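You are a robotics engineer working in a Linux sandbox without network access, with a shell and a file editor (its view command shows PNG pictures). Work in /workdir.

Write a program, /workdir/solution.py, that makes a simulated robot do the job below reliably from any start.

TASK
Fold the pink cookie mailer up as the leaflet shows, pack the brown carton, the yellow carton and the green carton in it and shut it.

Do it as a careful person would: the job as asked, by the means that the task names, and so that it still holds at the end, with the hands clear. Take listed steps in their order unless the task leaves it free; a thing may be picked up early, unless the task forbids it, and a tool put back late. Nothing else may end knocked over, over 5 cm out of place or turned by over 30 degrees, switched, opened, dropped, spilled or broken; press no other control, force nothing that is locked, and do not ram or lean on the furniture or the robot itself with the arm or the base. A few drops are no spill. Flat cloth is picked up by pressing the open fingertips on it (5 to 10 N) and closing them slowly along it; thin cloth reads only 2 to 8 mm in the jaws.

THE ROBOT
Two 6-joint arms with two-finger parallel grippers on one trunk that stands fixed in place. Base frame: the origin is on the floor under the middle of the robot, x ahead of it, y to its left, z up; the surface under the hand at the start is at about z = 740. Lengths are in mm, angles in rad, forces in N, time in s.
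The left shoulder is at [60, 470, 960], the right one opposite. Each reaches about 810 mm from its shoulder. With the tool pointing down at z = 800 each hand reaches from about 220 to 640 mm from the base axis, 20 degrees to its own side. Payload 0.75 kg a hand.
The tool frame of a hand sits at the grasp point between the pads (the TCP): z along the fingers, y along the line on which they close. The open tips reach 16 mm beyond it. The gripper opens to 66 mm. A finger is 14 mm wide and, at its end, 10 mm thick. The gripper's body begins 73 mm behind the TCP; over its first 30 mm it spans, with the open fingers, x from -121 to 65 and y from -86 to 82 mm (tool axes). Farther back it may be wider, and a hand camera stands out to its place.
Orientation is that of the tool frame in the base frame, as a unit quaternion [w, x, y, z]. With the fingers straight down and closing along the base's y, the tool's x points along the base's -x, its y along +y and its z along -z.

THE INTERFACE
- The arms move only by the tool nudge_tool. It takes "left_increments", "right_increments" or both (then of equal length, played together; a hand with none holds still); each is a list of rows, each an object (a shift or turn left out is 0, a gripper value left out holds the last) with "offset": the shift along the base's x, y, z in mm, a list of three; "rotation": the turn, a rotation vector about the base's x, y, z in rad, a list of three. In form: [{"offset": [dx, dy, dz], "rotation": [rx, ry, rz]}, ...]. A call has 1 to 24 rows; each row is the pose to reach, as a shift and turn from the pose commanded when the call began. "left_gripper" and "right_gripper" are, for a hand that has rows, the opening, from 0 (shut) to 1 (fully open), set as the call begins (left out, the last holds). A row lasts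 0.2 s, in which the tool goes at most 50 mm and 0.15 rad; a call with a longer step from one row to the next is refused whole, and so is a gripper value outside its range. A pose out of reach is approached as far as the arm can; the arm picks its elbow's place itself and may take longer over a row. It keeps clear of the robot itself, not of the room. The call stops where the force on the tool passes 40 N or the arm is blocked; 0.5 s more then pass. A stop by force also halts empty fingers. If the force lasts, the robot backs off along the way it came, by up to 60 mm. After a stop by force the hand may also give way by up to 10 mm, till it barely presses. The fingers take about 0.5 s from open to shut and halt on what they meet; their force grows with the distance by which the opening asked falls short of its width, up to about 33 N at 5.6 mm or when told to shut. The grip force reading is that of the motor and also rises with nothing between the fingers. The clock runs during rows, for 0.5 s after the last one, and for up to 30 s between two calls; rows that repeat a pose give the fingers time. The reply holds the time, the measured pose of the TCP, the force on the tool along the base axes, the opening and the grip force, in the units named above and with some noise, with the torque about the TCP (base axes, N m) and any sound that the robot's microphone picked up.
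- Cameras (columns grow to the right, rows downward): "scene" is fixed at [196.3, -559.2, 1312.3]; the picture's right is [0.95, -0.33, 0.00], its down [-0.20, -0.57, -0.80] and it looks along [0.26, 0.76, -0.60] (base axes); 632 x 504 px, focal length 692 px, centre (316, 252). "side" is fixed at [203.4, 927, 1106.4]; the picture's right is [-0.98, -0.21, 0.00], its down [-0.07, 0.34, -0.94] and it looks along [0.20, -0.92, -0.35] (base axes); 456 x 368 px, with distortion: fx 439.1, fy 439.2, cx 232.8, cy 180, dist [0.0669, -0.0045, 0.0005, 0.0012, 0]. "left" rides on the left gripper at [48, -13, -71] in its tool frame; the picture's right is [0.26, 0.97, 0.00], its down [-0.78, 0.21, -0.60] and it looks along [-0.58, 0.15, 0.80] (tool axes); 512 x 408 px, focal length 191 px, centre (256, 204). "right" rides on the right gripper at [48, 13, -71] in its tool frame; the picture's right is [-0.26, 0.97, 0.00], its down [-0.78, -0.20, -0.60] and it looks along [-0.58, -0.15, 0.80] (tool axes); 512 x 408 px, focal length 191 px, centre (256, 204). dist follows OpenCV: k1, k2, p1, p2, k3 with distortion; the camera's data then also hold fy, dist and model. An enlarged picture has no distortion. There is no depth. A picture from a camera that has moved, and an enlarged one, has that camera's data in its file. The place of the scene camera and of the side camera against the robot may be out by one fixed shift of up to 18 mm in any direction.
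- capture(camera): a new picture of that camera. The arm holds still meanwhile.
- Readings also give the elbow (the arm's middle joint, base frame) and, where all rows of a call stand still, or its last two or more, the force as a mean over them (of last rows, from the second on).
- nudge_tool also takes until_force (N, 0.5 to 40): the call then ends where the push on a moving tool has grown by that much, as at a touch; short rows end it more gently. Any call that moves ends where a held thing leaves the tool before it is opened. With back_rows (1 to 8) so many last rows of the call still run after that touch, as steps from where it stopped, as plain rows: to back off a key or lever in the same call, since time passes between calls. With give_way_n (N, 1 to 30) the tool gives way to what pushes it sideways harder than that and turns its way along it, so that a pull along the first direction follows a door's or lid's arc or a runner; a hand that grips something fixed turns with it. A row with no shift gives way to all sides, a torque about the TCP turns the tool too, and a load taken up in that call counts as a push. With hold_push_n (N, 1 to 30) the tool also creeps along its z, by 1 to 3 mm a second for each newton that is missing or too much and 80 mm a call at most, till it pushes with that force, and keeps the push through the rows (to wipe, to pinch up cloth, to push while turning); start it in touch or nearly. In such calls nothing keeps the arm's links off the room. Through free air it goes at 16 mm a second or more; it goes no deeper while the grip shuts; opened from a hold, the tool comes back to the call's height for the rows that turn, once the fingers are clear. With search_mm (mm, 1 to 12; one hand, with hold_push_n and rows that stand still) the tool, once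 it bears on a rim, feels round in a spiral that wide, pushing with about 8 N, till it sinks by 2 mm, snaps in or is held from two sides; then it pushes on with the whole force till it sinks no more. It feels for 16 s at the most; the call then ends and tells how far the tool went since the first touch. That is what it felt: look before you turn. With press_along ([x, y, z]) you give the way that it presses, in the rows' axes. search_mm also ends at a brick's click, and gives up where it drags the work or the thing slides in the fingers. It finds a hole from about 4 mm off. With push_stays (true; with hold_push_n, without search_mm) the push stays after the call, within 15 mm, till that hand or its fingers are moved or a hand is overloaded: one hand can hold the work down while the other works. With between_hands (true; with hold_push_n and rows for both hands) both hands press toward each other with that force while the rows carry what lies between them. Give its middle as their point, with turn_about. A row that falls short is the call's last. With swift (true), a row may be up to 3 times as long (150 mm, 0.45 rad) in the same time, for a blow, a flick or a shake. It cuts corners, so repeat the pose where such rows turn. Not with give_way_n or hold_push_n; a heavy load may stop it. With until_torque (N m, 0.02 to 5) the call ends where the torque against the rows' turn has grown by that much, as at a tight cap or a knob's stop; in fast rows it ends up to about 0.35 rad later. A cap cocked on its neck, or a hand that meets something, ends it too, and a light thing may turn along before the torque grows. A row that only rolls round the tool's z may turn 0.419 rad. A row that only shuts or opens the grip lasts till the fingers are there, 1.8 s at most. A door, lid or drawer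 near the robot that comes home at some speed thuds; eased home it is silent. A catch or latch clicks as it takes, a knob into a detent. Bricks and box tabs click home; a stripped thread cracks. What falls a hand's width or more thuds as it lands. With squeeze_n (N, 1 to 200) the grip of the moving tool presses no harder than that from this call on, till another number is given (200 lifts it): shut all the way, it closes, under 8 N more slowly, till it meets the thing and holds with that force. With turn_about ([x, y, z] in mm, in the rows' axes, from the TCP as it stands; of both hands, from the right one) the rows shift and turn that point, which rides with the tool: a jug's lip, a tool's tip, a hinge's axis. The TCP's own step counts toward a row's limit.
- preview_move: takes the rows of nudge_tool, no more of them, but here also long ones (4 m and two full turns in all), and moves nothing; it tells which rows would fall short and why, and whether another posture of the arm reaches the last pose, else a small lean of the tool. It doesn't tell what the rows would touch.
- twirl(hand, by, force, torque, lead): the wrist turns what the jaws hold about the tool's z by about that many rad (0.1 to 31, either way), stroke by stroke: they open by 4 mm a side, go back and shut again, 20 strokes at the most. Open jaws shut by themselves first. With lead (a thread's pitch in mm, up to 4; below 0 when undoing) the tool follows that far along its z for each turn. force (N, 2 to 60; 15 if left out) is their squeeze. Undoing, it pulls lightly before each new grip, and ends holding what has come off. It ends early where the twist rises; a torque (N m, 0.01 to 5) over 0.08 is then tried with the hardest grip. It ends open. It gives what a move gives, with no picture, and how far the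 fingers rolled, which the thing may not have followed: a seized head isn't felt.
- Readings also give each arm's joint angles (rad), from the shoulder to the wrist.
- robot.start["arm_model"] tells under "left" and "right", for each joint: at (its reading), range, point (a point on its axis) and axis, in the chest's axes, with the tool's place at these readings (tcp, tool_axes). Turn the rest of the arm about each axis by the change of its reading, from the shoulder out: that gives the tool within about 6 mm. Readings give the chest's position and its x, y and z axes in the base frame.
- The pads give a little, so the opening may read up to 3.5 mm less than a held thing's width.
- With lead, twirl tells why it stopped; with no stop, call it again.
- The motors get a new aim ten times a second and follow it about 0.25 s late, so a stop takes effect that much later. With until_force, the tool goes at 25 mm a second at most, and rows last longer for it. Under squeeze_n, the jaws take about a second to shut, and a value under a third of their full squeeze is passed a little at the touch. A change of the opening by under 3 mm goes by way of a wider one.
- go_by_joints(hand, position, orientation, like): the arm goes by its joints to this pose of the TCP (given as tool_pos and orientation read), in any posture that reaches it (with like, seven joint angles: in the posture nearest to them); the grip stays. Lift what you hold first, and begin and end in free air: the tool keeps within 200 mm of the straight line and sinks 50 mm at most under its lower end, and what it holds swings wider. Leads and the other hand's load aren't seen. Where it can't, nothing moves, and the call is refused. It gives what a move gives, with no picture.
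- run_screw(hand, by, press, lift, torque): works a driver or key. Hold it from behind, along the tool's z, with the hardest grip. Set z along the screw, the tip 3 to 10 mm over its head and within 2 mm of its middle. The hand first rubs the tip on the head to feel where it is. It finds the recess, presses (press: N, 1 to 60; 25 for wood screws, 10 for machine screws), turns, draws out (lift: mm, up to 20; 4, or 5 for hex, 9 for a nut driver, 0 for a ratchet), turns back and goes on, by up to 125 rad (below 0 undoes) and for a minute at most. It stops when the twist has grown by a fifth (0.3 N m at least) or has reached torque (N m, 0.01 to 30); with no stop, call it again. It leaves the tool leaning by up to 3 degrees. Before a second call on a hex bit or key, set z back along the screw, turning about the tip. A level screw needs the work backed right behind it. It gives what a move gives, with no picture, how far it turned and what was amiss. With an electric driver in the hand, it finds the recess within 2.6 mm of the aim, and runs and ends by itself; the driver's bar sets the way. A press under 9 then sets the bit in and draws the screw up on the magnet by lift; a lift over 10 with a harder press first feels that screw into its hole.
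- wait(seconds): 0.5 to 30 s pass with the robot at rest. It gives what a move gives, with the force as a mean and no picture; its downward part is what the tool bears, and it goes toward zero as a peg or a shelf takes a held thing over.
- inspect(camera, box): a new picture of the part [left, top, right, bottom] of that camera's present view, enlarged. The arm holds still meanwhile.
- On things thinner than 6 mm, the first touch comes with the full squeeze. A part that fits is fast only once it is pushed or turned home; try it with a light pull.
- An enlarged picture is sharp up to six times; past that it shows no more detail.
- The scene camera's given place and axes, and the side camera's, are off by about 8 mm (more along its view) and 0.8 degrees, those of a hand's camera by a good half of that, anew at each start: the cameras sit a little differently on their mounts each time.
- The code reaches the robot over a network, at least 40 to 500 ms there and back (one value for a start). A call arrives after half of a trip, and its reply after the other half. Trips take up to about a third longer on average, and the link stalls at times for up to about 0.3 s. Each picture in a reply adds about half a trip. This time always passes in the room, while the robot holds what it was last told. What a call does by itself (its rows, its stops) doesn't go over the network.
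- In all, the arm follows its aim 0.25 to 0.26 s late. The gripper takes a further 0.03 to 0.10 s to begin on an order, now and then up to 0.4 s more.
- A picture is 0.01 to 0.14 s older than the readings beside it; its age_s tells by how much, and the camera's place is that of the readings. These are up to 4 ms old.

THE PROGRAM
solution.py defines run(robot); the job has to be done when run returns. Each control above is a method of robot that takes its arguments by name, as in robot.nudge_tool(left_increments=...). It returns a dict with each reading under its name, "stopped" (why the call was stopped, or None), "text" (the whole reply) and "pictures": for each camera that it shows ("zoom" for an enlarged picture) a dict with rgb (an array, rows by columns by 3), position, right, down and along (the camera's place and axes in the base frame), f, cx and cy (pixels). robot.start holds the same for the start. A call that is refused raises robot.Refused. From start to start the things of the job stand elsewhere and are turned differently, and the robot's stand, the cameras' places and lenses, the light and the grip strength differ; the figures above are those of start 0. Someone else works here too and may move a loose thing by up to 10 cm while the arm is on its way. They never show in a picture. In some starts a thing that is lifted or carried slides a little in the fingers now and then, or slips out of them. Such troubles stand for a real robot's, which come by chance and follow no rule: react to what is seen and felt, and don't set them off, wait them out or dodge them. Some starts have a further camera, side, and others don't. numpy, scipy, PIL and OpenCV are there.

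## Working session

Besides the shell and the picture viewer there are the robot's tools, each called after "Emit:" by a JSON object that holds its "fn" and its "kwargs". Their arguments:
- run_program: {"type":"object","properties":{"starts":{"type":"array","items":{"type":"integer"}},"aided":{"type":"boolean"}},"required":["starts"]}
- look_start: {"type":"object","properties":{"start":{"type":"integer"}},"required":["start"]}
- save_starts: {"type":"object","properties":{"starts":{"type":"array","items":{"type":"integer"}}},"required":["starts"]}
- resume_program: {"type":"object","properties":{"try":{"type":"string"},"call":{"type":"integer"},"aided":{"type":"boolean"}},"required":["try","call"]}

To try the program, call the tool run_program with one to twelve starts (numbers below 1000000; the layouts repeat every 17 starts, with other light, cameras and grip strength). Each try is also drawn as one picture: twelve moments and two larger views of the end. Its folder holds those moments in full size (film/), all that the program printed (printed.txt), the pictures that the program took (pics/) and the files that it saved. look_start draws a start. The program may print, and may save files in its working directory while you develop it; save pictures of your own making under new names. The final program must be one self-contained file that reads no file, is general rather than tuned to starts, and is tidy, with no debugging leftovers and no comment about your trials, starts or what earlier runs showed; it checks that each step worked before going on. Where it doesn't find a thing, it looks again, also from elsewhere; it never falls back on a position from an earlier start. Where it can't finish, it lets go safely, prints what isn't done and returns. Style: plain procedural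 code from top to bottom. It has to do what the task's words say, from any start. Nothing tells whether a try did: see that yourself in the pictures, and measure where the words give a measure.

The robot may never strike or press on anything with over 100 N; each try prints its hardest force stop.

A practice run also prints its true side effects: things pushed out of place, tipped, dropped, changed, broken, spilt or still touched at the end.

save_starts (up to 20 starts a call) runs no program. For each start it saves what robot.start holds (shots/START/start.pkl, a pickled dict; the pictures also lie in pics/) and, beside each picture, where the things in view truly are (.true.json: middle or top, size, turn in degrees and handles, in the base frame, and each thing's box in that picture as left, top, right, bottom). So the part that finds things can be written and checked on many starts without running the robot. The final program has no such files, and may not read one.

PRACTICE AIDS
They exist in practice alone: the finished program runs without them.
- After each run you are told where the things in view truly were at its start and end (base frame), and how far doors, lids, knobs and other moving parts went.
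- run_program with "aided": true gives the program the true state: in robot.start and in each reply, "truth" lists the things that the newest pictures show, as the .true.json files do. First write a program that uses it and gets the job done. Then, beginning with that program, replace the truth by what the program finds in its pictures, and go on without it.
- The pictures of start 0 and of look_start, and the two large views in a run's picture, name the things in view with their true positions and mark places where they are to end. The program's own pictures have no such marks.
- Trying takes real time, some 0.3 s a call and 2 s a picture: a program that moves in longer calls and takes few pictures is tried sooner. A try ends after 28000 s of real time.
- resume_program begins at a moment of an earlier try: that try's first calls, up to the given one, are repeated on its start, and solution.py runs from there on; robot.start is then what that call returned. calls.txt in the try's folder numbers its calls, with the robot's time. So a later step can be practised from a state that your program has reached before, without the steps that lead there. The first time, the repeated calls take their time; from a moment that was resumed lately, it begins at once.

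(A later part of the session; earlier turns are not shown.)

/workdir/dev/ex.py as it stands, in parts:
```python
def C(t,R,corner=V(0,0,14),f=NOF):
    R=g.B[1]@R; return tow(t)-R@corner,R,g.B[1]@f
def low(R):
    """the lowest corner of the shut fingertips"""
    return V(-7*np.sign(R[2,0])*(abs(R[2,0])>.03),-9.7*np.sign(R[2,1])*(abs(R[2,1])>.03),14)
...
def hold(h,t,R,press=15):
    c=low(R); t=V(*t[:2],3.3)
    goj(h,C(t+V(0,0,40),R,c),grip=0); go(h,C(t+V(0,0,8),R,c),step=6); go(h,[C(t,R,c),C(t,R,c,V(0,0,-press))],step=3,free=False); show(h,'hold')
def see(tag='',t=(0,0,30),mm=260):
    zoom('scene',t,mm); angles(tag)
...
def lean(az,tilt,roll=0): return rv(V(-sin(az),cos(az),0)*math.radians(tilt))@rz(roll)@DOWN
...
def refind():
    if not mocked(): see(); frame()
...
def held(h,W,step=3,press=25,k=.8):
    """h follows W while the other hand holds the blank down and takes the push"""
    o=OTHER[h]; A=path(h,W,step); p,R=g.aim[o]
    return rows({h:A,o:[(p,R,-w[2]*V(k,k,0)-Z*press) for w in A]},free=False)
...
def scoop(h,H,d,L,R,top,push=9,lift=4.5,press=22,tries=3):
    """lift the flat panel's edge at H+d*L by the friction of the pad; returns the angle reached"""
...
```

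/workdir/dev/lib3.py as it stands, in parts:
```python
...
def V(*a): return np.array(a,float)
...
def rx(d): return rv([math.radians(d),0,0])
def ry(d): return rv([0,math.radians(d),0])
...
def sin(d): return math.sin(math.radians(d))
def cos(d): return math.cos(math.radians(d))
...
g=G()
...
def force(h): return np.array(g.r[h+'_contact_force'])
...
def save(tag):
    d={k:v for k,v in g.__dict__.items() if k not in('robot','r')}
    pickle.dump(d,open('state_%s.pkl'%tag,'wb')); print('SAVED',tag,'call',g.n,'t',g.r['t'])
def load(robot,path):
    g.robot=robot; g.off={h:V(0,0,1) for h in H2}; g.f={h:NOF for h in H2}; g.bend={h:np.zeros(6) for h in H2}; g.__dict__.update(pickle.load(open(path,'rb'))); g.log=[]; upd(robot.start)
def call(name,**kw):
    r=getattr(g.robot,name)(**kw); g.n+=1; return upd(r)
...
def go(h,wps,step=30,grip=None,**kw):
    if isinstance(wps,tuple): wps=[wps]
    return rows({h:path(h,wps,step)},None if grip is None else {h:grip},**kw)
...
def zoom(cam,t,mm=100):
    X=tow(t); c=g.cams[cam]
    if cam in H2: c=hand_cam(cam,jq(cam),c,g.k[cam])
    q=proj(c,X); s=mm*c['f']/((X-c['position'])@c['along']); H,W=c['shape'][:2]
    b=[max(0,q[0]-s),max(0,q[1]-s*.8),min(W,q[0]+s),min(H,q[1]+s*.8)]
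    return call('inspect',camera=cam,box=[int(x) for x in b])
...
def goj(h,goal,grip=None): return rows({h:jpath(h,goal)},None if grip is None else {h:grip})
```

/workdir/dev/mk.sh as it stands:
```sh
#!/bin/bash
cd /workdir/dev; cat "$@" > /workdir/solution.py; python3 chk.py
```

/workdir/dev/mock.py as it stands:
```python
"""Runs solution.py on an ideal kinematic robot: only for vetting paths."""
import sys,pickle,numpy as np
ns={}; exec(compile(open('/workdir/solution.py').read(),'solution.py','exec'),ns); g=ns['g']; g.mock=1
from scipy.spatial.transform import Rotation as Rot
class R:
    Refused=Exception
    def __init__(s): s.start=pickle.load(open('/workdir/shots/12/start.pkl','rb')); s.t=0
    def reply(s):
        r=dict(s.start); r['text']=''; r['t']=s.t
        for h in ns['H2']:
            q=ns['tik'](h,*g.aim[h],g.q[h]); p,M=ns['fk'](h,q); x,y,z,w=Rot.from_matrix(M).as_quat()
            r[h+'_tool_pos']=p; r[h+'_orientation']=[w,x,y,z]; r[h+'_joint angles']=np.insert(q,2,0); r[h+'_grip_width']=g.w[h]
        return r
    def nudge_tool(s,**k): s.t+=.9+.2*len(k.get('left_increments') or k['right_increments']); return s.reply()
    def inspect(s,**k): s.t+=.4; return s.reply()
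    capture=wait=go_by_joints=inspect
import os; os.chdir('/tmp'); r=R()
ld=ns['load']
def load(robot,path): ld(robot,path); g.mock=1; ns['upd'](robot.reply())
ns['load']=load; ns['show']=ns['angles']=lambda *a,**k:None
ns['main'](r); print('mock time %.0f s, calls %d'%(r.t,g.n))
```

Emit:
{"fn": "resume_program", "kwargs": {"try": "052_start12", "call": 112, "aided": true}}

```text
start 12: the program ran to its end; ended at 334 s after 31 calls; force stops 0; side effects: order box is still touched; picture: runs/053_start12/film.png
truly, at the start (base frame, mm): pink cookie mailer middle [359.0, 110.0, 741.0], turned -81.0 degrees; brown carton middle [499.0, -126.0, 754.0], turned -180.0 degrees; pink cookie mailer inside top [363.0, 111.0, 743.0], turned -81.0 degrees; yellow carton middle [381.0, -163.0, 754.0], turned 39.0 degrees; green carton middle [273.0, -218.0, 754.0], turned 24.0 degrees; orange star disc middle [368.0, -436.0, 760.0], turned -90.0 degrees; blue clover disc middle [448.0, -436.0, 760.0], turned -90.0 degrees; pink cookie mailer right inner wall middle [386.0, -74.0, 741.0], turned to -0.0 degrees (shut 90.0, open 0.0); wooden disc rest middle [368.0, -436.0, 749.0], turned -90.0 degrees; yellow flower disc middle [288.0, -436.0, 760.0], turned -90.0 degrees; pink cookie mailer right wall top middle [382.0, -43.0, 741.0], turned to -0.0 degrees (shut 90.0, open 0.0); pink cookie mailer front wall middle [279.0, 99.0, 741.0], turned to 0.0 degrees (shut 90.0, open 0.0); red press knob middle [543.0, -436.0, 754.0], turned -90.0 degrees; pink cookie mailer left front ear middle [264.0, 210.0, 741.0], turned to -0.0 degrees (shut 90.0, open 0.0); pink cookie mailer right outer wall middle [377.0, -11.0, 741.0], turned to -0.0 degrees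 (shut 90.0, open 0.0); pink cookie mailer right front ear middle [297.0, -12.0, 741.0], turned to -0.0 degrees (shut 90.0, open 0.0)
truly, at the end (base frame, mm): pink cookie mailer middle [370.0, 69.0, 741.0], turned -93.0 degrees; brown carton middle [499.0, -126.0, 754.0], turned -180.0 degrees; pink cookie mailer inside top [374.0, 69.0, 743.0], turned -93.0 degrees; yellow carton middle [386.0, -189.0, 754.0], turned 33.0 degrees; green carton middle [273.0, -218.0, 754.0], turned 24.0 degrees; pink cookie mailer front wall middle [310.0, 72.0, 769.0], turned to 73.0 degrees (shut 90.0, open 0.0); pink cookie mailer left front ear middle [316.0, 185.0, 768.0], turned to 0.2 degrees (shut 90.0, open 0.0); pink cookie mailer right outer wall middle [364.0, -53.0, 742.0], turned to 0.5 degrees (shut 90.0, open 0.0); pink cookie mailer back wall middle [450.0, 65.0, 742.0], turned to 0.1 degrees (shut 90.0, open 0.0); pink cookie mailer right front ear middle [305.0, -40.0, 768.0], turned to -0.2 degrees (shut 90.0, open 0.0); pink cookie mailer right back ear middle [443.0, -47.0, 742.0], turned to 0.1 degrees (shut 90.0, open 0.0); pink cookie mailer left outer wall middle [376.0, 192.0, 742.0], turned to 0.4 degrees (shut 90.0, open 0.0); pink cookie mailer right wall top middle [362.0, -85.0, 742.0], turned to 0.1 degrees (shut 90.0, open 0.0); pink cookie mailer left wall top middle [378.0, 224.0, 742.0], turned to -0.1 degrees (shut 90.0, open 0.0); pink cookie mailer right inner wall middle [361.0, -117.0, 742.0], turned to 0.2 degrees (shut 90.0, open 0.0); pink cookie mailer lid middle [529.0, 61.0, 742.0], turned to -0.1 degrees (shut 90.0, open 0.0)
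truly, parts that move: pink cookie mailer right inner wall turns from 90 (shut) to 0 (open) degrees: -0 at the start, -0 to 0.3 on the way, 0.2 at the end; pink cookie mailer right wall top turns from 90 (shut) to 0 (open) degrees: -0 at the start, -0 to 0.3 on the way, 0.1 at the end; pink cookie mailer front wall turns from 90 (shut) to 0 (open) degrees: 0 at the start, 0 to 127.6 on the way, 73 at the end; pink cookie mailer left front ear turns from 90 (shut) to 0 (open) degrees: -0 at the start, -0 to 0.3 on the way, 0.2 at the end; pink cookie mailer right outer wall turns from 90 (shut) to 0 (open) degrees: -0 at the start, -0 to 0.7 on the way, 0.5 at the end; pink cookie mailer right front ear turns from 90 (shut) to 0 (open) degrees: -0 at the start, -0.2 to 0.2 on the way, -0.2 at the end; pink cookie mailer left inner wall turns from 90 (shut) to 0 (open) degrees: 0 at the start, 0 to 0 on the way, -0 at the end; pink cookie mailer left wall top turns from 90 (shut) to 0 (open) degrees: 0 at the start, -0.1 to 0 on the way, -0.1 at the end
114  ANG fw=17 [371.0, 71.0, 742.0] 1.0 0
119 60 ANG fw=74 row=1 [372.0, 69.0, 741.0] 0.0 0
[-68.   44.7  44.2] [-6.6  1.3  4.1]
121    free ANG fw=37 row=1 [372.0, 69.0, 741.0] 0.0 0
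[-0.1 -0.5  1. ]
123 75 ANG fw=92 row=1 [370.0, 69.0, 741.0] -1.0 0
[-52.8  45.3  43.4] [-6.7  2.6  2.6]
125    free ANG fw=46 row=1 [370.0, 69.0, 741.0] -1.0 0
[0.7 0.2 1.6]
127 90 ANG fw=111 row=1 [369.0, 69.0, 741.0] -1.0 0
[-40.3  46.4  41. ] [-8.2  1.   0.8]
129    free ANG fw=57 row=1 [369.0, 69.0, 741.0] -1.0 0
[ 2.8 -2.3 -2.8]
131 100 ANG fw=121 row=1 [369.0, 70.0, 741.0] -1.0 0
[-32.1  47.6  41.6] [-7.4  1.9  1.3]
133    free ANG fw=64 row=1 [369.0, 70.0, 741.0] -1.0 0
[ 3.6 -2.4 -2.5]
135 110 ANG fw=126 row=1 [369.0, 70.0, 741.0] -1.0 0
[-25.1  47.6  42.6] [-9.7  3.7  2.7]
137    free ANG fw=70 row=1 [368.0, 70.0, 741.0] -1.0 0
[ 3.1 -3.  -3.2]
139 120 ANG fw=128 [369.0, 69.0, 741.0] -3.0 0
[-22.7  47.5  41.1] [-15.3   6.4   4.2]
141    free ANG fw=73 [369.0, 69.0, 741.0] -3.0 0
[ 2.8 -2.4 -3. ]
143  ANG fw=73 [370.0, 69.0, 741.0] -3.0 0
SAVED up call 143 t 333.8
```

```bash
cd /workdir/dev; cat > e.py <<'E'
def main(robot):
    load(robot,'/workdir/runs/053_start12/state_up.pkl'); g.leaf=650
    h='left'; d=V(-1,0,0); R=ry(-3)@lean(90,35,-90); H=V(-51.4,0,1.5); c=V(low(R)[0],-33,14)
    def to(b,f): 
        z=38; return C(V(-51.4-z/math.tan(math.radians(b)),45,z),R,c,V(f,0,0))
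    def fw(tag): zoom('scene',(-50,0,30),150); print(tag,g.r['t'],g.T['front wall']['now'],g.B[1].T@force(h))
    for wait,b in ((0,115),(0,115),(30,115),(0,90),(0,125)):
        held(h,[to(60,0),to(80,6),to(b,9)],8,22); fw('in')
        if wait: call('wait',seconds=wait); fw('held')
        held(h,[to(80,6),to(50,0)],8,22); fw('   free')
    call('wait',seconds=30); fw('later'); call('wait',seconds=30); fw('later')
E
./mk.sh lib3.py model.py vis1.py cal2.py coll.py ex.py e.py
```

```text
(no output)
```

Emit:
{"fn": "resume_program", "kwargs": {"try": "053_start12", "call": 143, "aided": true}}

```text
start 12: the program ran to its end; ended at 458 s after 26 calls; force stops 0; side effects: order box is still touched; picture: runs/054_start12/film.png
truly, at the start (base frame, mm): pink cookie mailer middle [359.0, 110.0, 741.0], turned -81.0 degrees; brown carton middle [499.0, -126.0, 754.0], turned -180.0 degrees; pink cookie mailer inside top [363.0, 111.0, 743.0], turned -81.0 degrees; yellow carton middle [381.0, -163.0, 754.0], turned 39.0 degrees; green carton middle [273.0, -218.0, 754.0], turned 24.0 degrees; orange star disc middle [368.0, -436.0, 760.0], turned -90.0 degrees; blue clover disc middle [448.0, -436.0, 760.0], turned -90.0 degrees; pink cookie mailer right inner wall middle [386.0, -74.0, 741.0], turned to -0.0 degrees (shut 90.0, open 0.0); wooden disc rest middle [368.0, -436.0, 749.0], turned -90.0 degrees; yellow flower disc middle [288.0, -436.0, 760.0], turned -90.0 degrees; pink cookie mailer right wall top middle [382.0, -43.0, 741.0], turned to -0.0 degrees (shut 90.0, open 0.0); pink cookie mailer front wall middle [279.0, 99.0, 741.0], turned to 0.0 degrees (shut 90.0, open 0.0); red press knob middle [543.0, -436.0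, 754.0], turned -90.0 degrees; pink cookie mailer left front ear middle [264.0, 210.0, 741.0], turned to -0.0 degrees (shut 90.0, open 0.0); pink cookie mailer right outer wall middle [377.0, -11.0, 741.0], turned to -0.0 degrees (shut 90.0, open 0.0); pink cookie mailer right front ear middle [297.0, -12.0, 741.0], turned to -0.0 degrees (shut 90.0, open 0.0)
truly, at the end (base frame, mm): pink cookie mailer middle [371.0, 70.0, 741.0], turned -94.0 degrees; brown carton middle [499.0, -126.0, 754.0], turned -180.0 degrees; pink cookie mailer inside top [375.0, 70.0, 743.0], turned -94.0 degrees; yellow carton middle [386.0, -189.0, 754.0], turned 33.0 degrees; green carton middle [273.0, -218.0, 754.0], turned 24.0 degrees; pink cookie mailer front wall middle [312.0, 75.0, 769.0], turned to 75.5 degrees (shut 90.0, open 0.0); pink cookie mailer left front ear middle [321.0, 187.0, 768.0], turned to 0.2 degrees (shut 90.0, open 0.0); pink cookie mailer right outer wall middle [362.0, -52.0, 742.0], turned to 0.4 degrees (shut 90.0, open 0.0); pink cookie mailer back wall middle [451.0, 64.0, 742.0], turned to 0.1 degrees (shut 90.0, open 0.0); pink cookie mailer right front ear middle [304.0, -38.0, 768.0], turned to 0.0 degrees (shut 90.0, open 0.0); pink cookie mailer right back ear middle [442.0, -48.0, 742.0], turned to 0.1 degrees (shut 90.0, open 0.0); pink cookie mailer left outer wall middle [380.0, 192.0, 742.0], turned to 0.2 degrees (shut 90.0, open 0.0); pink cookie mailer right wall top middle [360.0, -84.0, 742.0], turned to 0.1 degrees (shut 90.0, open 0.0); pink cookie mailer left wall top middle [382.0, 225.0, 742.0], turned to -0.1 degrees (shut 90.0, open 0.0); pink cookie mailer right inner wall middle [357.0, -116.0, 742.0], turned to 0.1 degrees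 (shut 90.0, open 0.0); pink cookie mailer lid middle [530.0, 58.0, 742.0], turned to -0.1 degrees (shut 90.0, open 0.0)
truly, parts that move: pink cookie mailer right inner wall turns from 90 (shut) to 0 (open) degrees: -0 at the start, -0 to 0.2 on the way, 0.1 at the end; pink cookie mailer right wall top turns from 90 (shut) to 0 (open) degrees: -0 at the start, -0 to 0.2 on the way, 0.1 at the end; pink cookie mailer front wall turns from 90 (shut) to 0 (open) degrees: 0 at the start, 0 to 127.9 on the way, 75.5 at the end; pink cookie mailer left front ear turns from 90 (shut) to 0 (open) degrees: -0 at the start, -0 to 0.3 on the way, 0.2 at the end; pink cookie mailer right outer wall turns from 90 (shut) to 0 (open) degrees: -0 at the start, -0 to 0.7 on the way, 0.4 at the end; pink cookie mailer right front ear turns from 90 (shut) to 0 (open) degrees: -0 at the start, -0 to 0.2 on the way, 0 at the end; pink cookie mailer back wall turns from 90 (shut) to 0 (open) degrees: 0 at the start, 0 to 0.2 on the way, 0.1 at the end; pink cookie mailer right back ear turns from 90 (shut) to 0 (open) degrees: 0.1 at the start, 0.1 to 0.1 on the way, 0.1 at the end
in 336.4 126.3 [-8.7  2.6  2.6]
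   free 339.4 73.4 [ 3.4 -2.7 -2.9]
in 342.6 126.1 [-7.3  2.4  2.2]
   free 345.5 73.6 [ 3.5 -3.  -2.4]
in 348.7 126.3 [-8.2  2.6  3.1]
held 380.0 127.6 [-6.7  2.3  5.2]
   free 382.9 75.5 [ 2.4 -2.6 -2. ]
in 385.8 108.2 [-5.2  1.4  1.8]
   free 388.3 75.5 [ 4.4 -1.8 -2.9]
in 391.7 127.8 [-14.8   5.8   4.3]
   free 394.9 75.6 [ 3.9 -2.8 -2.5]
later 426.3 75.5 [ 0.7 -0.7 -1.1]
later 457.6 75.5 [-0.1 -0.9 -0.2]
```

```bash
cd /workdir/dev; cat top2.py; cat vis1.py
```

```text
import json,sys
exec(open('lib3.py').read()); exec(open('model.py').read())
tiles=[]
for s in range(17):
    st=pickle.load(open(f'../shots/{s}/start.pkl','rb')); c=st['pictures']['scene']
    ys,xs=np.meshgrid(np.arange(520,-600,-2.6),np.arange(760,120,-2.6)); X=np.stack([xs,ys,xs*0+740],-1)
    c={k:np.array(v) for k,v in c.items()}; q=proj(c,X).astype(np.float32); im=cv2.remap(c['rgb'],q[...,0],q[...,1],cv2.INTER_LINEAR)[...,::-1].copy()
    px=lambda x,y:(int((520-y)/2.6),int((760-x)/2.6))
    for x in (200,400,550): cv2.line(im,px(x,520),px(x,-600),(0,255,255),1)
    for y in (300,0,-300): cv2.line(im,px(760,y),px(120,y),(0,255,255),1)
    import glob
    T={}
    for f in glob.glob(f'../shots/{s}/**/*.true.json',recursive=True):
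        d=json.load(open(f)); d=d if isinstance(d,list) else d.get('things',d)
        for t in d: T[t['name']]=t
    print(s,[(k[0],*map(int,v['centre'][:2])) for k,v in T.items() if 'carton' in k and 'centre' in v],'|',sorted([tuple(map(int,v['centre'][1::-1])) for k,v in T.items() if 'carton' not in k and 'mailer' not in k and 'centre' in v and v['centre'][1]<0])[-2:])
    cv2.putText(im,str(s),(5,25),0,.9,(0,0,255),2); tiles.append(im)
tiles+=[tiles[0]*0]*3
cv2.imwrite('../v/a.png',np.vstack([np.hstack(tiles[i:i+4]) for i in range(0,20,4)]))
from scipy.optimize import least_squares
def cam_axes(c): return np.array([c['right'],c['down'],c['along']])
def pinkness(rgb):
    f=cv2.GaussianBlur(rgb.astype(np.float32),(0,0),.7); return (f[...,0]+f[...,2]-2*f[...,1])/(f.sum(2)+150)
def edge_hits(img,q,n,span,half=1.5):
    """strongest fall of img along n near each q: offset, strength, value before"""
    k=int(round(half*4)); s=np.arange(-span-half,span+half+.01,.25)
    m=sample(img,q[:,None]+n[:,None]*s[None,:,None]); d=m[:,:-2*k]-m[:,2*k:]
    j=d.argmax(1); i=np.arange(len(j))
    w=np.clip(d-.7*d[i,j][:,None],0,None)*(abs(np.arange(d.shape[1])-j[:,None])<8)
    return (w*s[k:-k]).sum(1)/(w.sum(1)+1e-9),d[i,j],m[i,j]
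def in_view(c,X,q,m=3):
    H,W=c['rgb'].shape[:2]
    return ((X-c['position'])@c['along']>20)&(q[...,0]>m)&(q[...,0]<W-m)&(q[...,1]>m)&(q[...,1]<H-m)
def image_normals(c,X,T,N):
    q=proj(c,X); t=proj(c,X+T*.5)-q; n=np.stack([t[:,1],-t[:,0]],1)
    n*=np.sign((n*(proj(c,X+N*.5)-q)).sum(1))[:,None]
    return q,n/(np.linalg.norm(n,axis=1)[:,None]+1e-9)
def finger_offset(c,p,R,w):
    """where the fingertips truly are in the camera's view: shift in tool axes"""
    Y=-cv2.GaussianBlur(c['rgb'].astype(np.float32).mean(2),(0,0),.7); X=[];T=[];N=[]
    for s in (1,-1):
        a=V(4.9,s*(w/2+1.2),15); b=V(4.9,s*w/2,15); d=V(-4.9,s*w/2,15)
        for P0,P1 in ((a+V(*FS[:2],-1)*[1,s,1]*11,a),(b,d),(d,d+V(*FS[2:],-1)*[1,s,1]*16)):
            t=(P1-P0)/np.linalg.norm(P1-P0)
            for k in np.linspace(.08,.92,10): X.append(P0+(P1-P0)*k); T.append(t); N.append(X[-1]-V(0,s*(w/2+3.5),6))
    X,T,N=(np.array(v)@R.T for v in (X,T,N)); X+=p; z=c['f']/190
    def score(o):
        q,n=image_normals(c,X+R@o,T,N); return np.minimum(sample(Y,(q-2.2*z*n)[None])-sample(Y,(q+2.2*z*n)[None]),40).mean()
    side=R.T@np.array([c['right'],c['down'],c['along']]).T
    o=max((side@V(a,b,d) for a in np.arange(-10,10.1,1.25) for b in np.arange(-10,10.1,1.25) for d in (-6,0,6)),key=score)
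    for span in (3,1.5,1):
        q,n=image_normals(c,X+R@o,T,N); off,st,_=edge_hits(Y,q,n,span*z); ok=(st>12)&in_view(c,X,q); tgt=q+n*off[:,None]
        r=least_squares(lambda x:((proj(c,X+R@x)-tgt)*n).sum(1)[ok]/z,o,loss='cauchy',f_scale=.3); o=r.x
    return o,(abs(r.fun)<.5).sum()/len(X),np.median(abs(r.fun))
FS=[.204,.452,-.398,.105]
PT=np.array([r[1] for r in RIM if not r[3]]); NR=np.array([r[2] for r in RIM if not r[3]]); TG=np.cross(NR,[0,0,1])
def fit_flat(c,R,t,coarse=9):
    M=pinkness(c['rgb']); Y=c['rgb'].astype(np.float32).mean(2); C=c['position']
    dark=Y<.45*np.median(Y[M>.06]) if (M>.06).any() else Y<60
    dark=cv2.dilate(cv2.morphologyEx(dark.astype(np.uint8),cv2.MORPH_OPEN,np.ones((9,9))),np.ones((5,5))).astype(np.float32)
    starts=[(R,t)]
    if coarse:
        S=cv2.GaussianBlur(np.where(dark>0,0,np.where((M>.035),1.,-1.)).astype(np.float32),(0,0),2)
        Xi=(PT-NR*6)[::2]@R.T+t; Xo=(PT+NR*8)[::2]@R.T+t; ks=np.arange(-coarse,coarse+.1,1.5); A=cam_axes(c); piv=C+60*c['along']
        W=np.radians([(a,b,d) for a in ks for b in ks for d in ks[::2]])@A; Q=Rot.from_rotvec(W).as_matrix()
        def val(X):
            X=np.einsum('kij,nj->kni',Q,X-C)+C; q=proj(c,X); return sample(S,q)*in_view(c,X,q)
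        a,b=val(Xi),val(Xo); sc=(np.minimum(a,-b)).sum(1); starts=[]
        for k in np.argsort(-sc)[:3]: starts.append((Q[k]@R,Q[k]@(t-C)+C))
    best=None
    for R,t in starts:
        for sp in (10,7,5,3,2,1.5):
            X=PT@R.T+t; q,n=image_normals(c,X,TG@R.T,NR@R.T); off,st,before=edge_hits(M,q,n,sp); tgt=q+n*off[:,None]
            ok=in_view(c,X,q)&(st>.025)&(before>.04)&(sample(dark,tgt[None])[0]<.5)
            if ok.sum()<20: break
            cen=X[ok].mean(0); Xk=X[ok]-cen
            r=least_squares(lambda x:np.r_[((proj(c,Xk@rv(x[3:]/200).T+cen+x[:3])-tgt[ok])*n[ok]).sum(1),x*.02],np.zeros(6),loss='cauchy',f_scale=max(.4,sp/5))
            Qk=rv(r.x[3:]/200); R=Qk@R; t=Qk@(t-cen)+cen+r.x[:3]
        else:
            good=(abs(r.fun[:-6])<.6).sum()
            if best is None or good>best[2]:
                J=r.jac[:-6]; best=(R,t,good,ok.sum(),J,cen)
    return best
```

```bash
cd /workdir/dev; python3 top2.py
```

```text
0 [('b', 331, -70), ('y', 350, -159), ('g', 485, -68)] | []
1 [('b', 279, -114), ('y', 332, -209), ('g', 393, -110)] | []
2 [('b', 571, -67), ('y', 465, -67), ('g', 393, -176)] | []
3 [('b', 339, -88), ('y', 408, -190), ('g', 527, 6)] | []
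4 [('b', 392, -70), ('y', 255, -121), ('g', 455, -194)] | [(-336, 368), (-336, 368)]
5 [('b', 431, -146), ('y', 532, -99), ('g', 478, -259)] | []
6 [('b', 436, -183), ('y', 506, -85), ('g', 548, -205)] | []
7 [('b', 500, -305), ('y', 470, -45), ('g', 506, -183)] | []
8 [('b', 342, -130), ('y', 573, -59), ('g', 549, -219)] | []
9 [('b', 323, -202), ('y', 525, -94), ('g', 419, -224)] | []
10 [('b', 432, -102), ('y', 346, -223), ('g', 592, -113)] | [(-436, 368), (-436, 448)]
11 [('b', 344, -197), ('y', 542, -311), ('g', 402, -107)] | []
12 [('b', 499, -126), ('y', 381, -163), ('g', 273, -218)] | [(-436, 448), (-436, 543)]
13 [('b', 333, -163), ('y', 443, -192), ('g', 592, -176)] | []
14 [('b', 431, -188), ('y', 548, -126), ('g', 317, -140)] | []
15 [('b', 436, -82), ('y', 402, -206), ('g', 568, -25)] | [(-336, 368), (-336, 448)]
16 [('b', 506, -246), ('y', 422, -128), ('g', 465, 33)] | []
```

View /workdir/v/a.png

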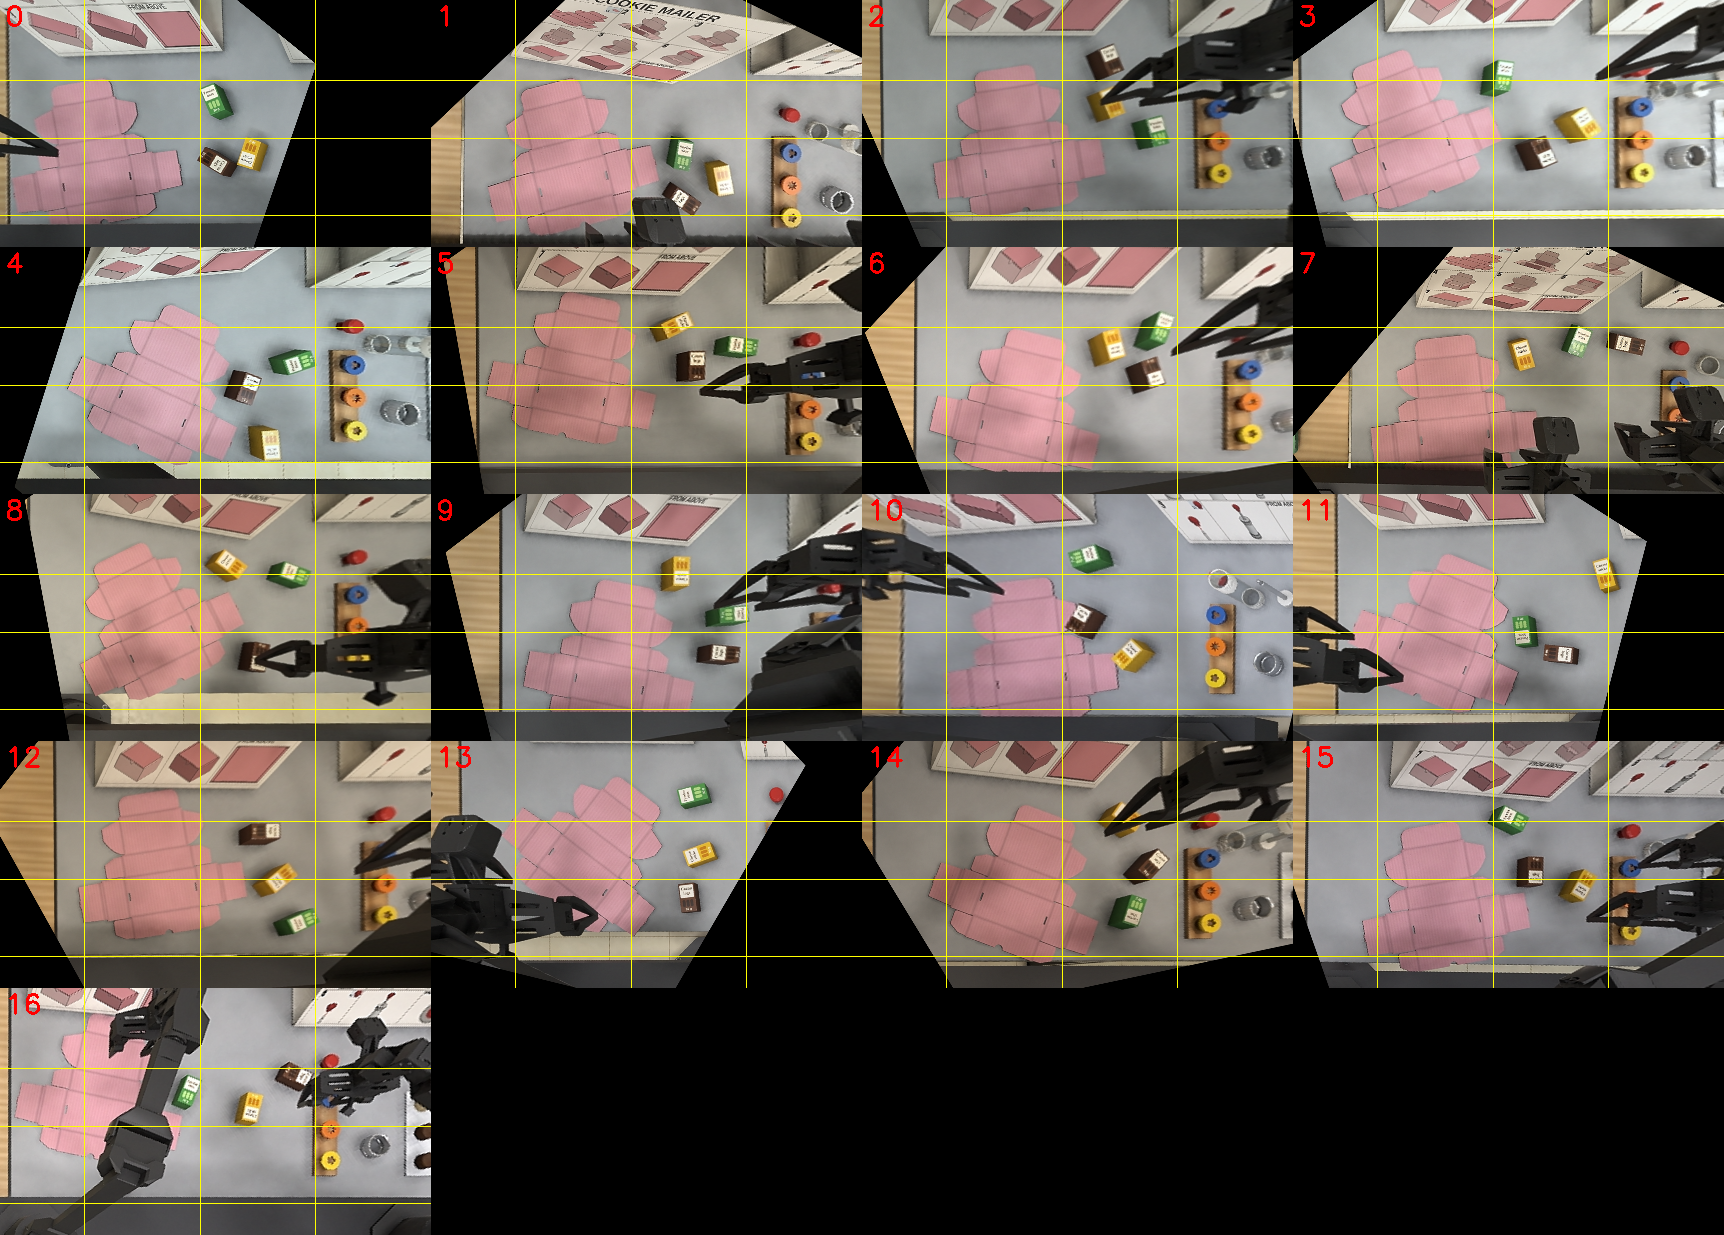

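```bash
cd /workdir/dev; cat > e.py <<'E'
def ear(h,k,wall,over=120):
    """k=-1 front, +1 back"""
    s=SIDE[h]; R=lean(90*s,25,-90*s); c=V(0,0,14); W=[]; g.what='ear'
    up=V(k*cos(wall),0,sin(wall)); n=V(-k*sin(wall),0,cos(wall)); o=V(k*51.4,s*90,1.3)+up*27
    for b in np.linspace(-25,over,11):
        e=V(0,s,0)*cos(b)+n*sin(b); m=n*cos(b)-V(0,s,0)*sin(b); W.append(C(o+e*32-m*11,R,c))
    p=W[0][0]; go(h,[(g.aim[h][0]*V(1,1,0)+Z*820,g.aim[h][1]),(p*V(1,1,0)+Z*820,W[0][1]),W[0]],grip=0)
    held(h,W,7,22); see('ear in',(0,60,30),150); go(h,(W[-1][0]+g.B[1]@V(-k*4,s*25,50),W[-1][1]),step=10); see('ear out',(0,60,30),150)
def main(robot):
    load(robot,'/workdir/runs/053_start12/state_up.pkl'); g.leaf=650; g.ang={'front':74}
    h='left'; p,R=g.aim[h]; go(h,(p+V(-5,20,60),R)); refind()
    ear(h,-1,80); g.ang['fearL']=74
    p,R=g.aim[h]; go(h,(p+V(0,100,80),R))
    p,R=g.aim['right']; go('right',[(p,R),(p+Z*10,R)],step=4,free=False); go('right',(p+V(0,-40,110),R))
    Rh=lean(-90,28,180); goj('right',C(V(0,-70,120),Rh)); hold('right',V(0,-70,0),Rh,22); refind()
    R=rx(-3)@lean(180,8,180); goj(h,C(V(-20,190,130),R)); save('ear')
    a,c=scoop(h,V(-25,93.2,0),V(0,1,0),120.1,R,20,push=5,lift=1.5); see('',(0,100,30),150); save('scooped')
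E
./mk.sh lib3.py model.py vis1.py cal2.py coll.py ex.py e.py;  python3 mock.py | grep -E 'VET|REACH|mock|Err'
```

```text
   VET 144 ear l:tip-fearL 2@3/5 l:finger-fearL -1@4/5
   VET 145 ear l:finger-fearL -7@2/21 l:tip-fearL -6@6/21
mock time 43 s, calls 164
```

```bash
cd /workdir/dev; sed -i 's/linspace(-25,over,11)/linspace(-35,over,11)/' e.py; ./mk.sh lib3.py model.py vis1.py cal2.py coll.py ex.py e.py
```

```text
(no output)
```

Emit:
{"fn": "resume_program", "kwargs": {"try": "053_start12", "call": 143, "aided": true}}

```text
start 12: the program ran to its end; ended at 379 s after 23 calls; force stops 0; side effects: order box is still touched; picture: runs/055_start12/film.png
truly, at the start (base frame, mm): pink cookie mailer middle [359.0, 110.0, 741.0], turned -81.0 degrees; brown carton middle [499.0, -126.0, 754.0], turned -180.0 degrees; pink cookie mailer inside top [363.0, 111.0, 743.0], turned -81.0 degrees; yellow carton middle [381.0, -163.0, 754.0], turned 39.0 degrees; green carton middle [273.0, -218.0, 754.0], turned 24.0 degrees; orange star disc middle [368.0, -436.0, 760.0], turned -90.0 degrees; blue clover disc middle [448.0, -436.0, 760.0], turned -90.0 degrees; pink cookie mailer right inner wall middle [386.0, -74.0, 741.0], turned to -0.0 degrees (shut 90.0, open 0.0); wooden disc rest middle [368.0, -436.0, 749.0], turned -90.0 degrees; yellow flower disc middle [288.0, -436.0, 760.0], turned -90.0 degrees; pink cookie mailer right wall top middle [382.0, -43.0, 741.0], turned to -0.0 degrees (shut 90.0, open 0.0); pink cookie mailer front wall middle [279.0, 99.0, 741.0], turned to 0.0 degrees (shut 90.0, open 0.0); red press knob middle [543.0, -436.0, 754.0], turned -90.0 degrees; pink cookie mailer left front ear middle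 [264.0, 210.0, 741.0], turned to -0.0 degrees (shut 90.0, open 0.0); pink cookie mailer right outer wall middle [377.0, -11.0, 741.0], turned to -0.0 degrees (shut 90.0, open 0.0); pink cookie mailer right front ear middle [297.0, -12.0, 741.0], turned to -0.0 degrees (shut 90.0, open 0.0)
truly, at the end (base frame, mm): pink cookie mailer middle [373.0, 68.0, 741.0], turned -95.0 degrees; brown carton middle [499.0, -126.0, 754.0], turned -180.0 degrees; pink cookie mailer inside top [377.0, 68.0, 743.0], turned -95.0 degrees; yellow carton middle [386.0, -189.0, 754.0], turned 34.0 degrees; green carton middle [273.0, -218.0, 754.0], turned 24.0 degrees; pink cookie mailer right outer wall middle [363.0, -54.0, 742.0], turned to 0.3 degrees (shut 90.0, open 0.0); pink cookie mailer left wall top middle [385.0, 222.0, 742.0], turned to 1.0 degrees (shut 90.0, open 0.0); pink cookie mailer left inner wall middle [388.0, 254.0, 743.0], turned to 1.0 degrees (shut 90.0, open 0.0); pink cookie mailer right front ear middle [302.0, -39.0, 767.0], turned to 0.0 degrees (shut 90.0, open 0.0); pink cookie mailer left outer wall middle [383.0, 190.0, 741.0], turned to -0.0 degrees (shut 90.0, open 0.0); pink cookie mailer left front ear middle [337.0, 172.0, 774.0], turned to 60.0 degrees (shut 90.0, open 0.0); pink cookie mailer right wall top middle [360.0, -86.0, 742.0], turned to 0.1 degrees (shut 90.0, open 0.0); pink cookie mailer front wall middle [311.0, 73.0, 768.0], turned to 68.0 degrees (shut 90.0, open 0.0); pink cookie mailer right back ear middle [442.0, -51.0, 742.0], turned to 0.1 degrees (shut 90.0, open 0.0); pink cookie mailer back wall middle [453.0, 61.0, 741.0], turned to 0.0 degrees (shut 90.0, open 0.0); pink cookie mailer right inner wall middle [357.0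, -118.0, 742.0], turned to 0.1 degrees (shut 90.0, open 0.0)
truly, parts that move: pink cookie mailer right inner wall turns from 90 (shut) to 0 (open) degrees: -0 at the start, -0 to 0.2 on the way, 0.1 at the end; pink cookie mailer right wall top turns from 90 (shut) to 0 (open) degrees: -0 at the start, -0 to 0.1 on the way, 0.1 at the end; pink cookie mailer front wall turns from 90 (shut) to 0 (open) degrees: 0 at the start, 0 to 73.9 on the way, 68 at the end; pink cookie mailer left front ear turns from 90 (shut) to 0 (open) degrees: -0 at the start, -0 to 116.1 on the way, 60 at the end; pink cookie mailer right outer wall turns from 90 (shut) to 0 (open) degrees: -0 at the start, -0 to 0.5 on the way, 0.3 at the end; pink cookie mailer right front ear turns from 90 (shut) to 0 (open) degrees: -0 at the start, -0 to -0 on the way, 0 at the end; pink cookie mailer back wall turns from 90 (shut) to 0 (open) degrees: 0.2 at the start, 0 to 0.2 on the way, 0 at the end; pink cookie mailer right back ear turns from 90 (shut) to 0 (open) degrees: 0.1 at the start, 0.1 to 0.1 on the way, 0.1 at the end
145  ANG fw=73 [370.0, 69.0, 741.0] -3.0 0
148 ear in ANG fw=74 lfe=116 [373.0, 69.0, 741.0] -5.0 0
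150 ear out ANG fw=68 lfe=60 [373.0, 69.0, 741.0] -5.0 0
157 hold r tip [ -2.5 -62.    5.1] err [-2.4 -0.5 -2.7] F [ 1.9  4.9 18.7] w 0.0 26.0 
158  ANG fw=68 lfe=60 [373.0, 68.0, 741.0] -5.0 0
SAVED ear call 159 t 365.7
down [-25.2 220.3   0.6] [-0.  -1.6 16. ]
push [-26.4 214.5   0.5] [-0.2  9.4  2. ]
lifted 21.850344602618698 112.49451000093194 [ 0.1  0.3 -3.1]
166  ANG fw=68 lfe=60 liw=1 lwt=1 [373.0, 68.0, 741.0] -5.0 0
SAVED scooped call 166 t 378.1
```

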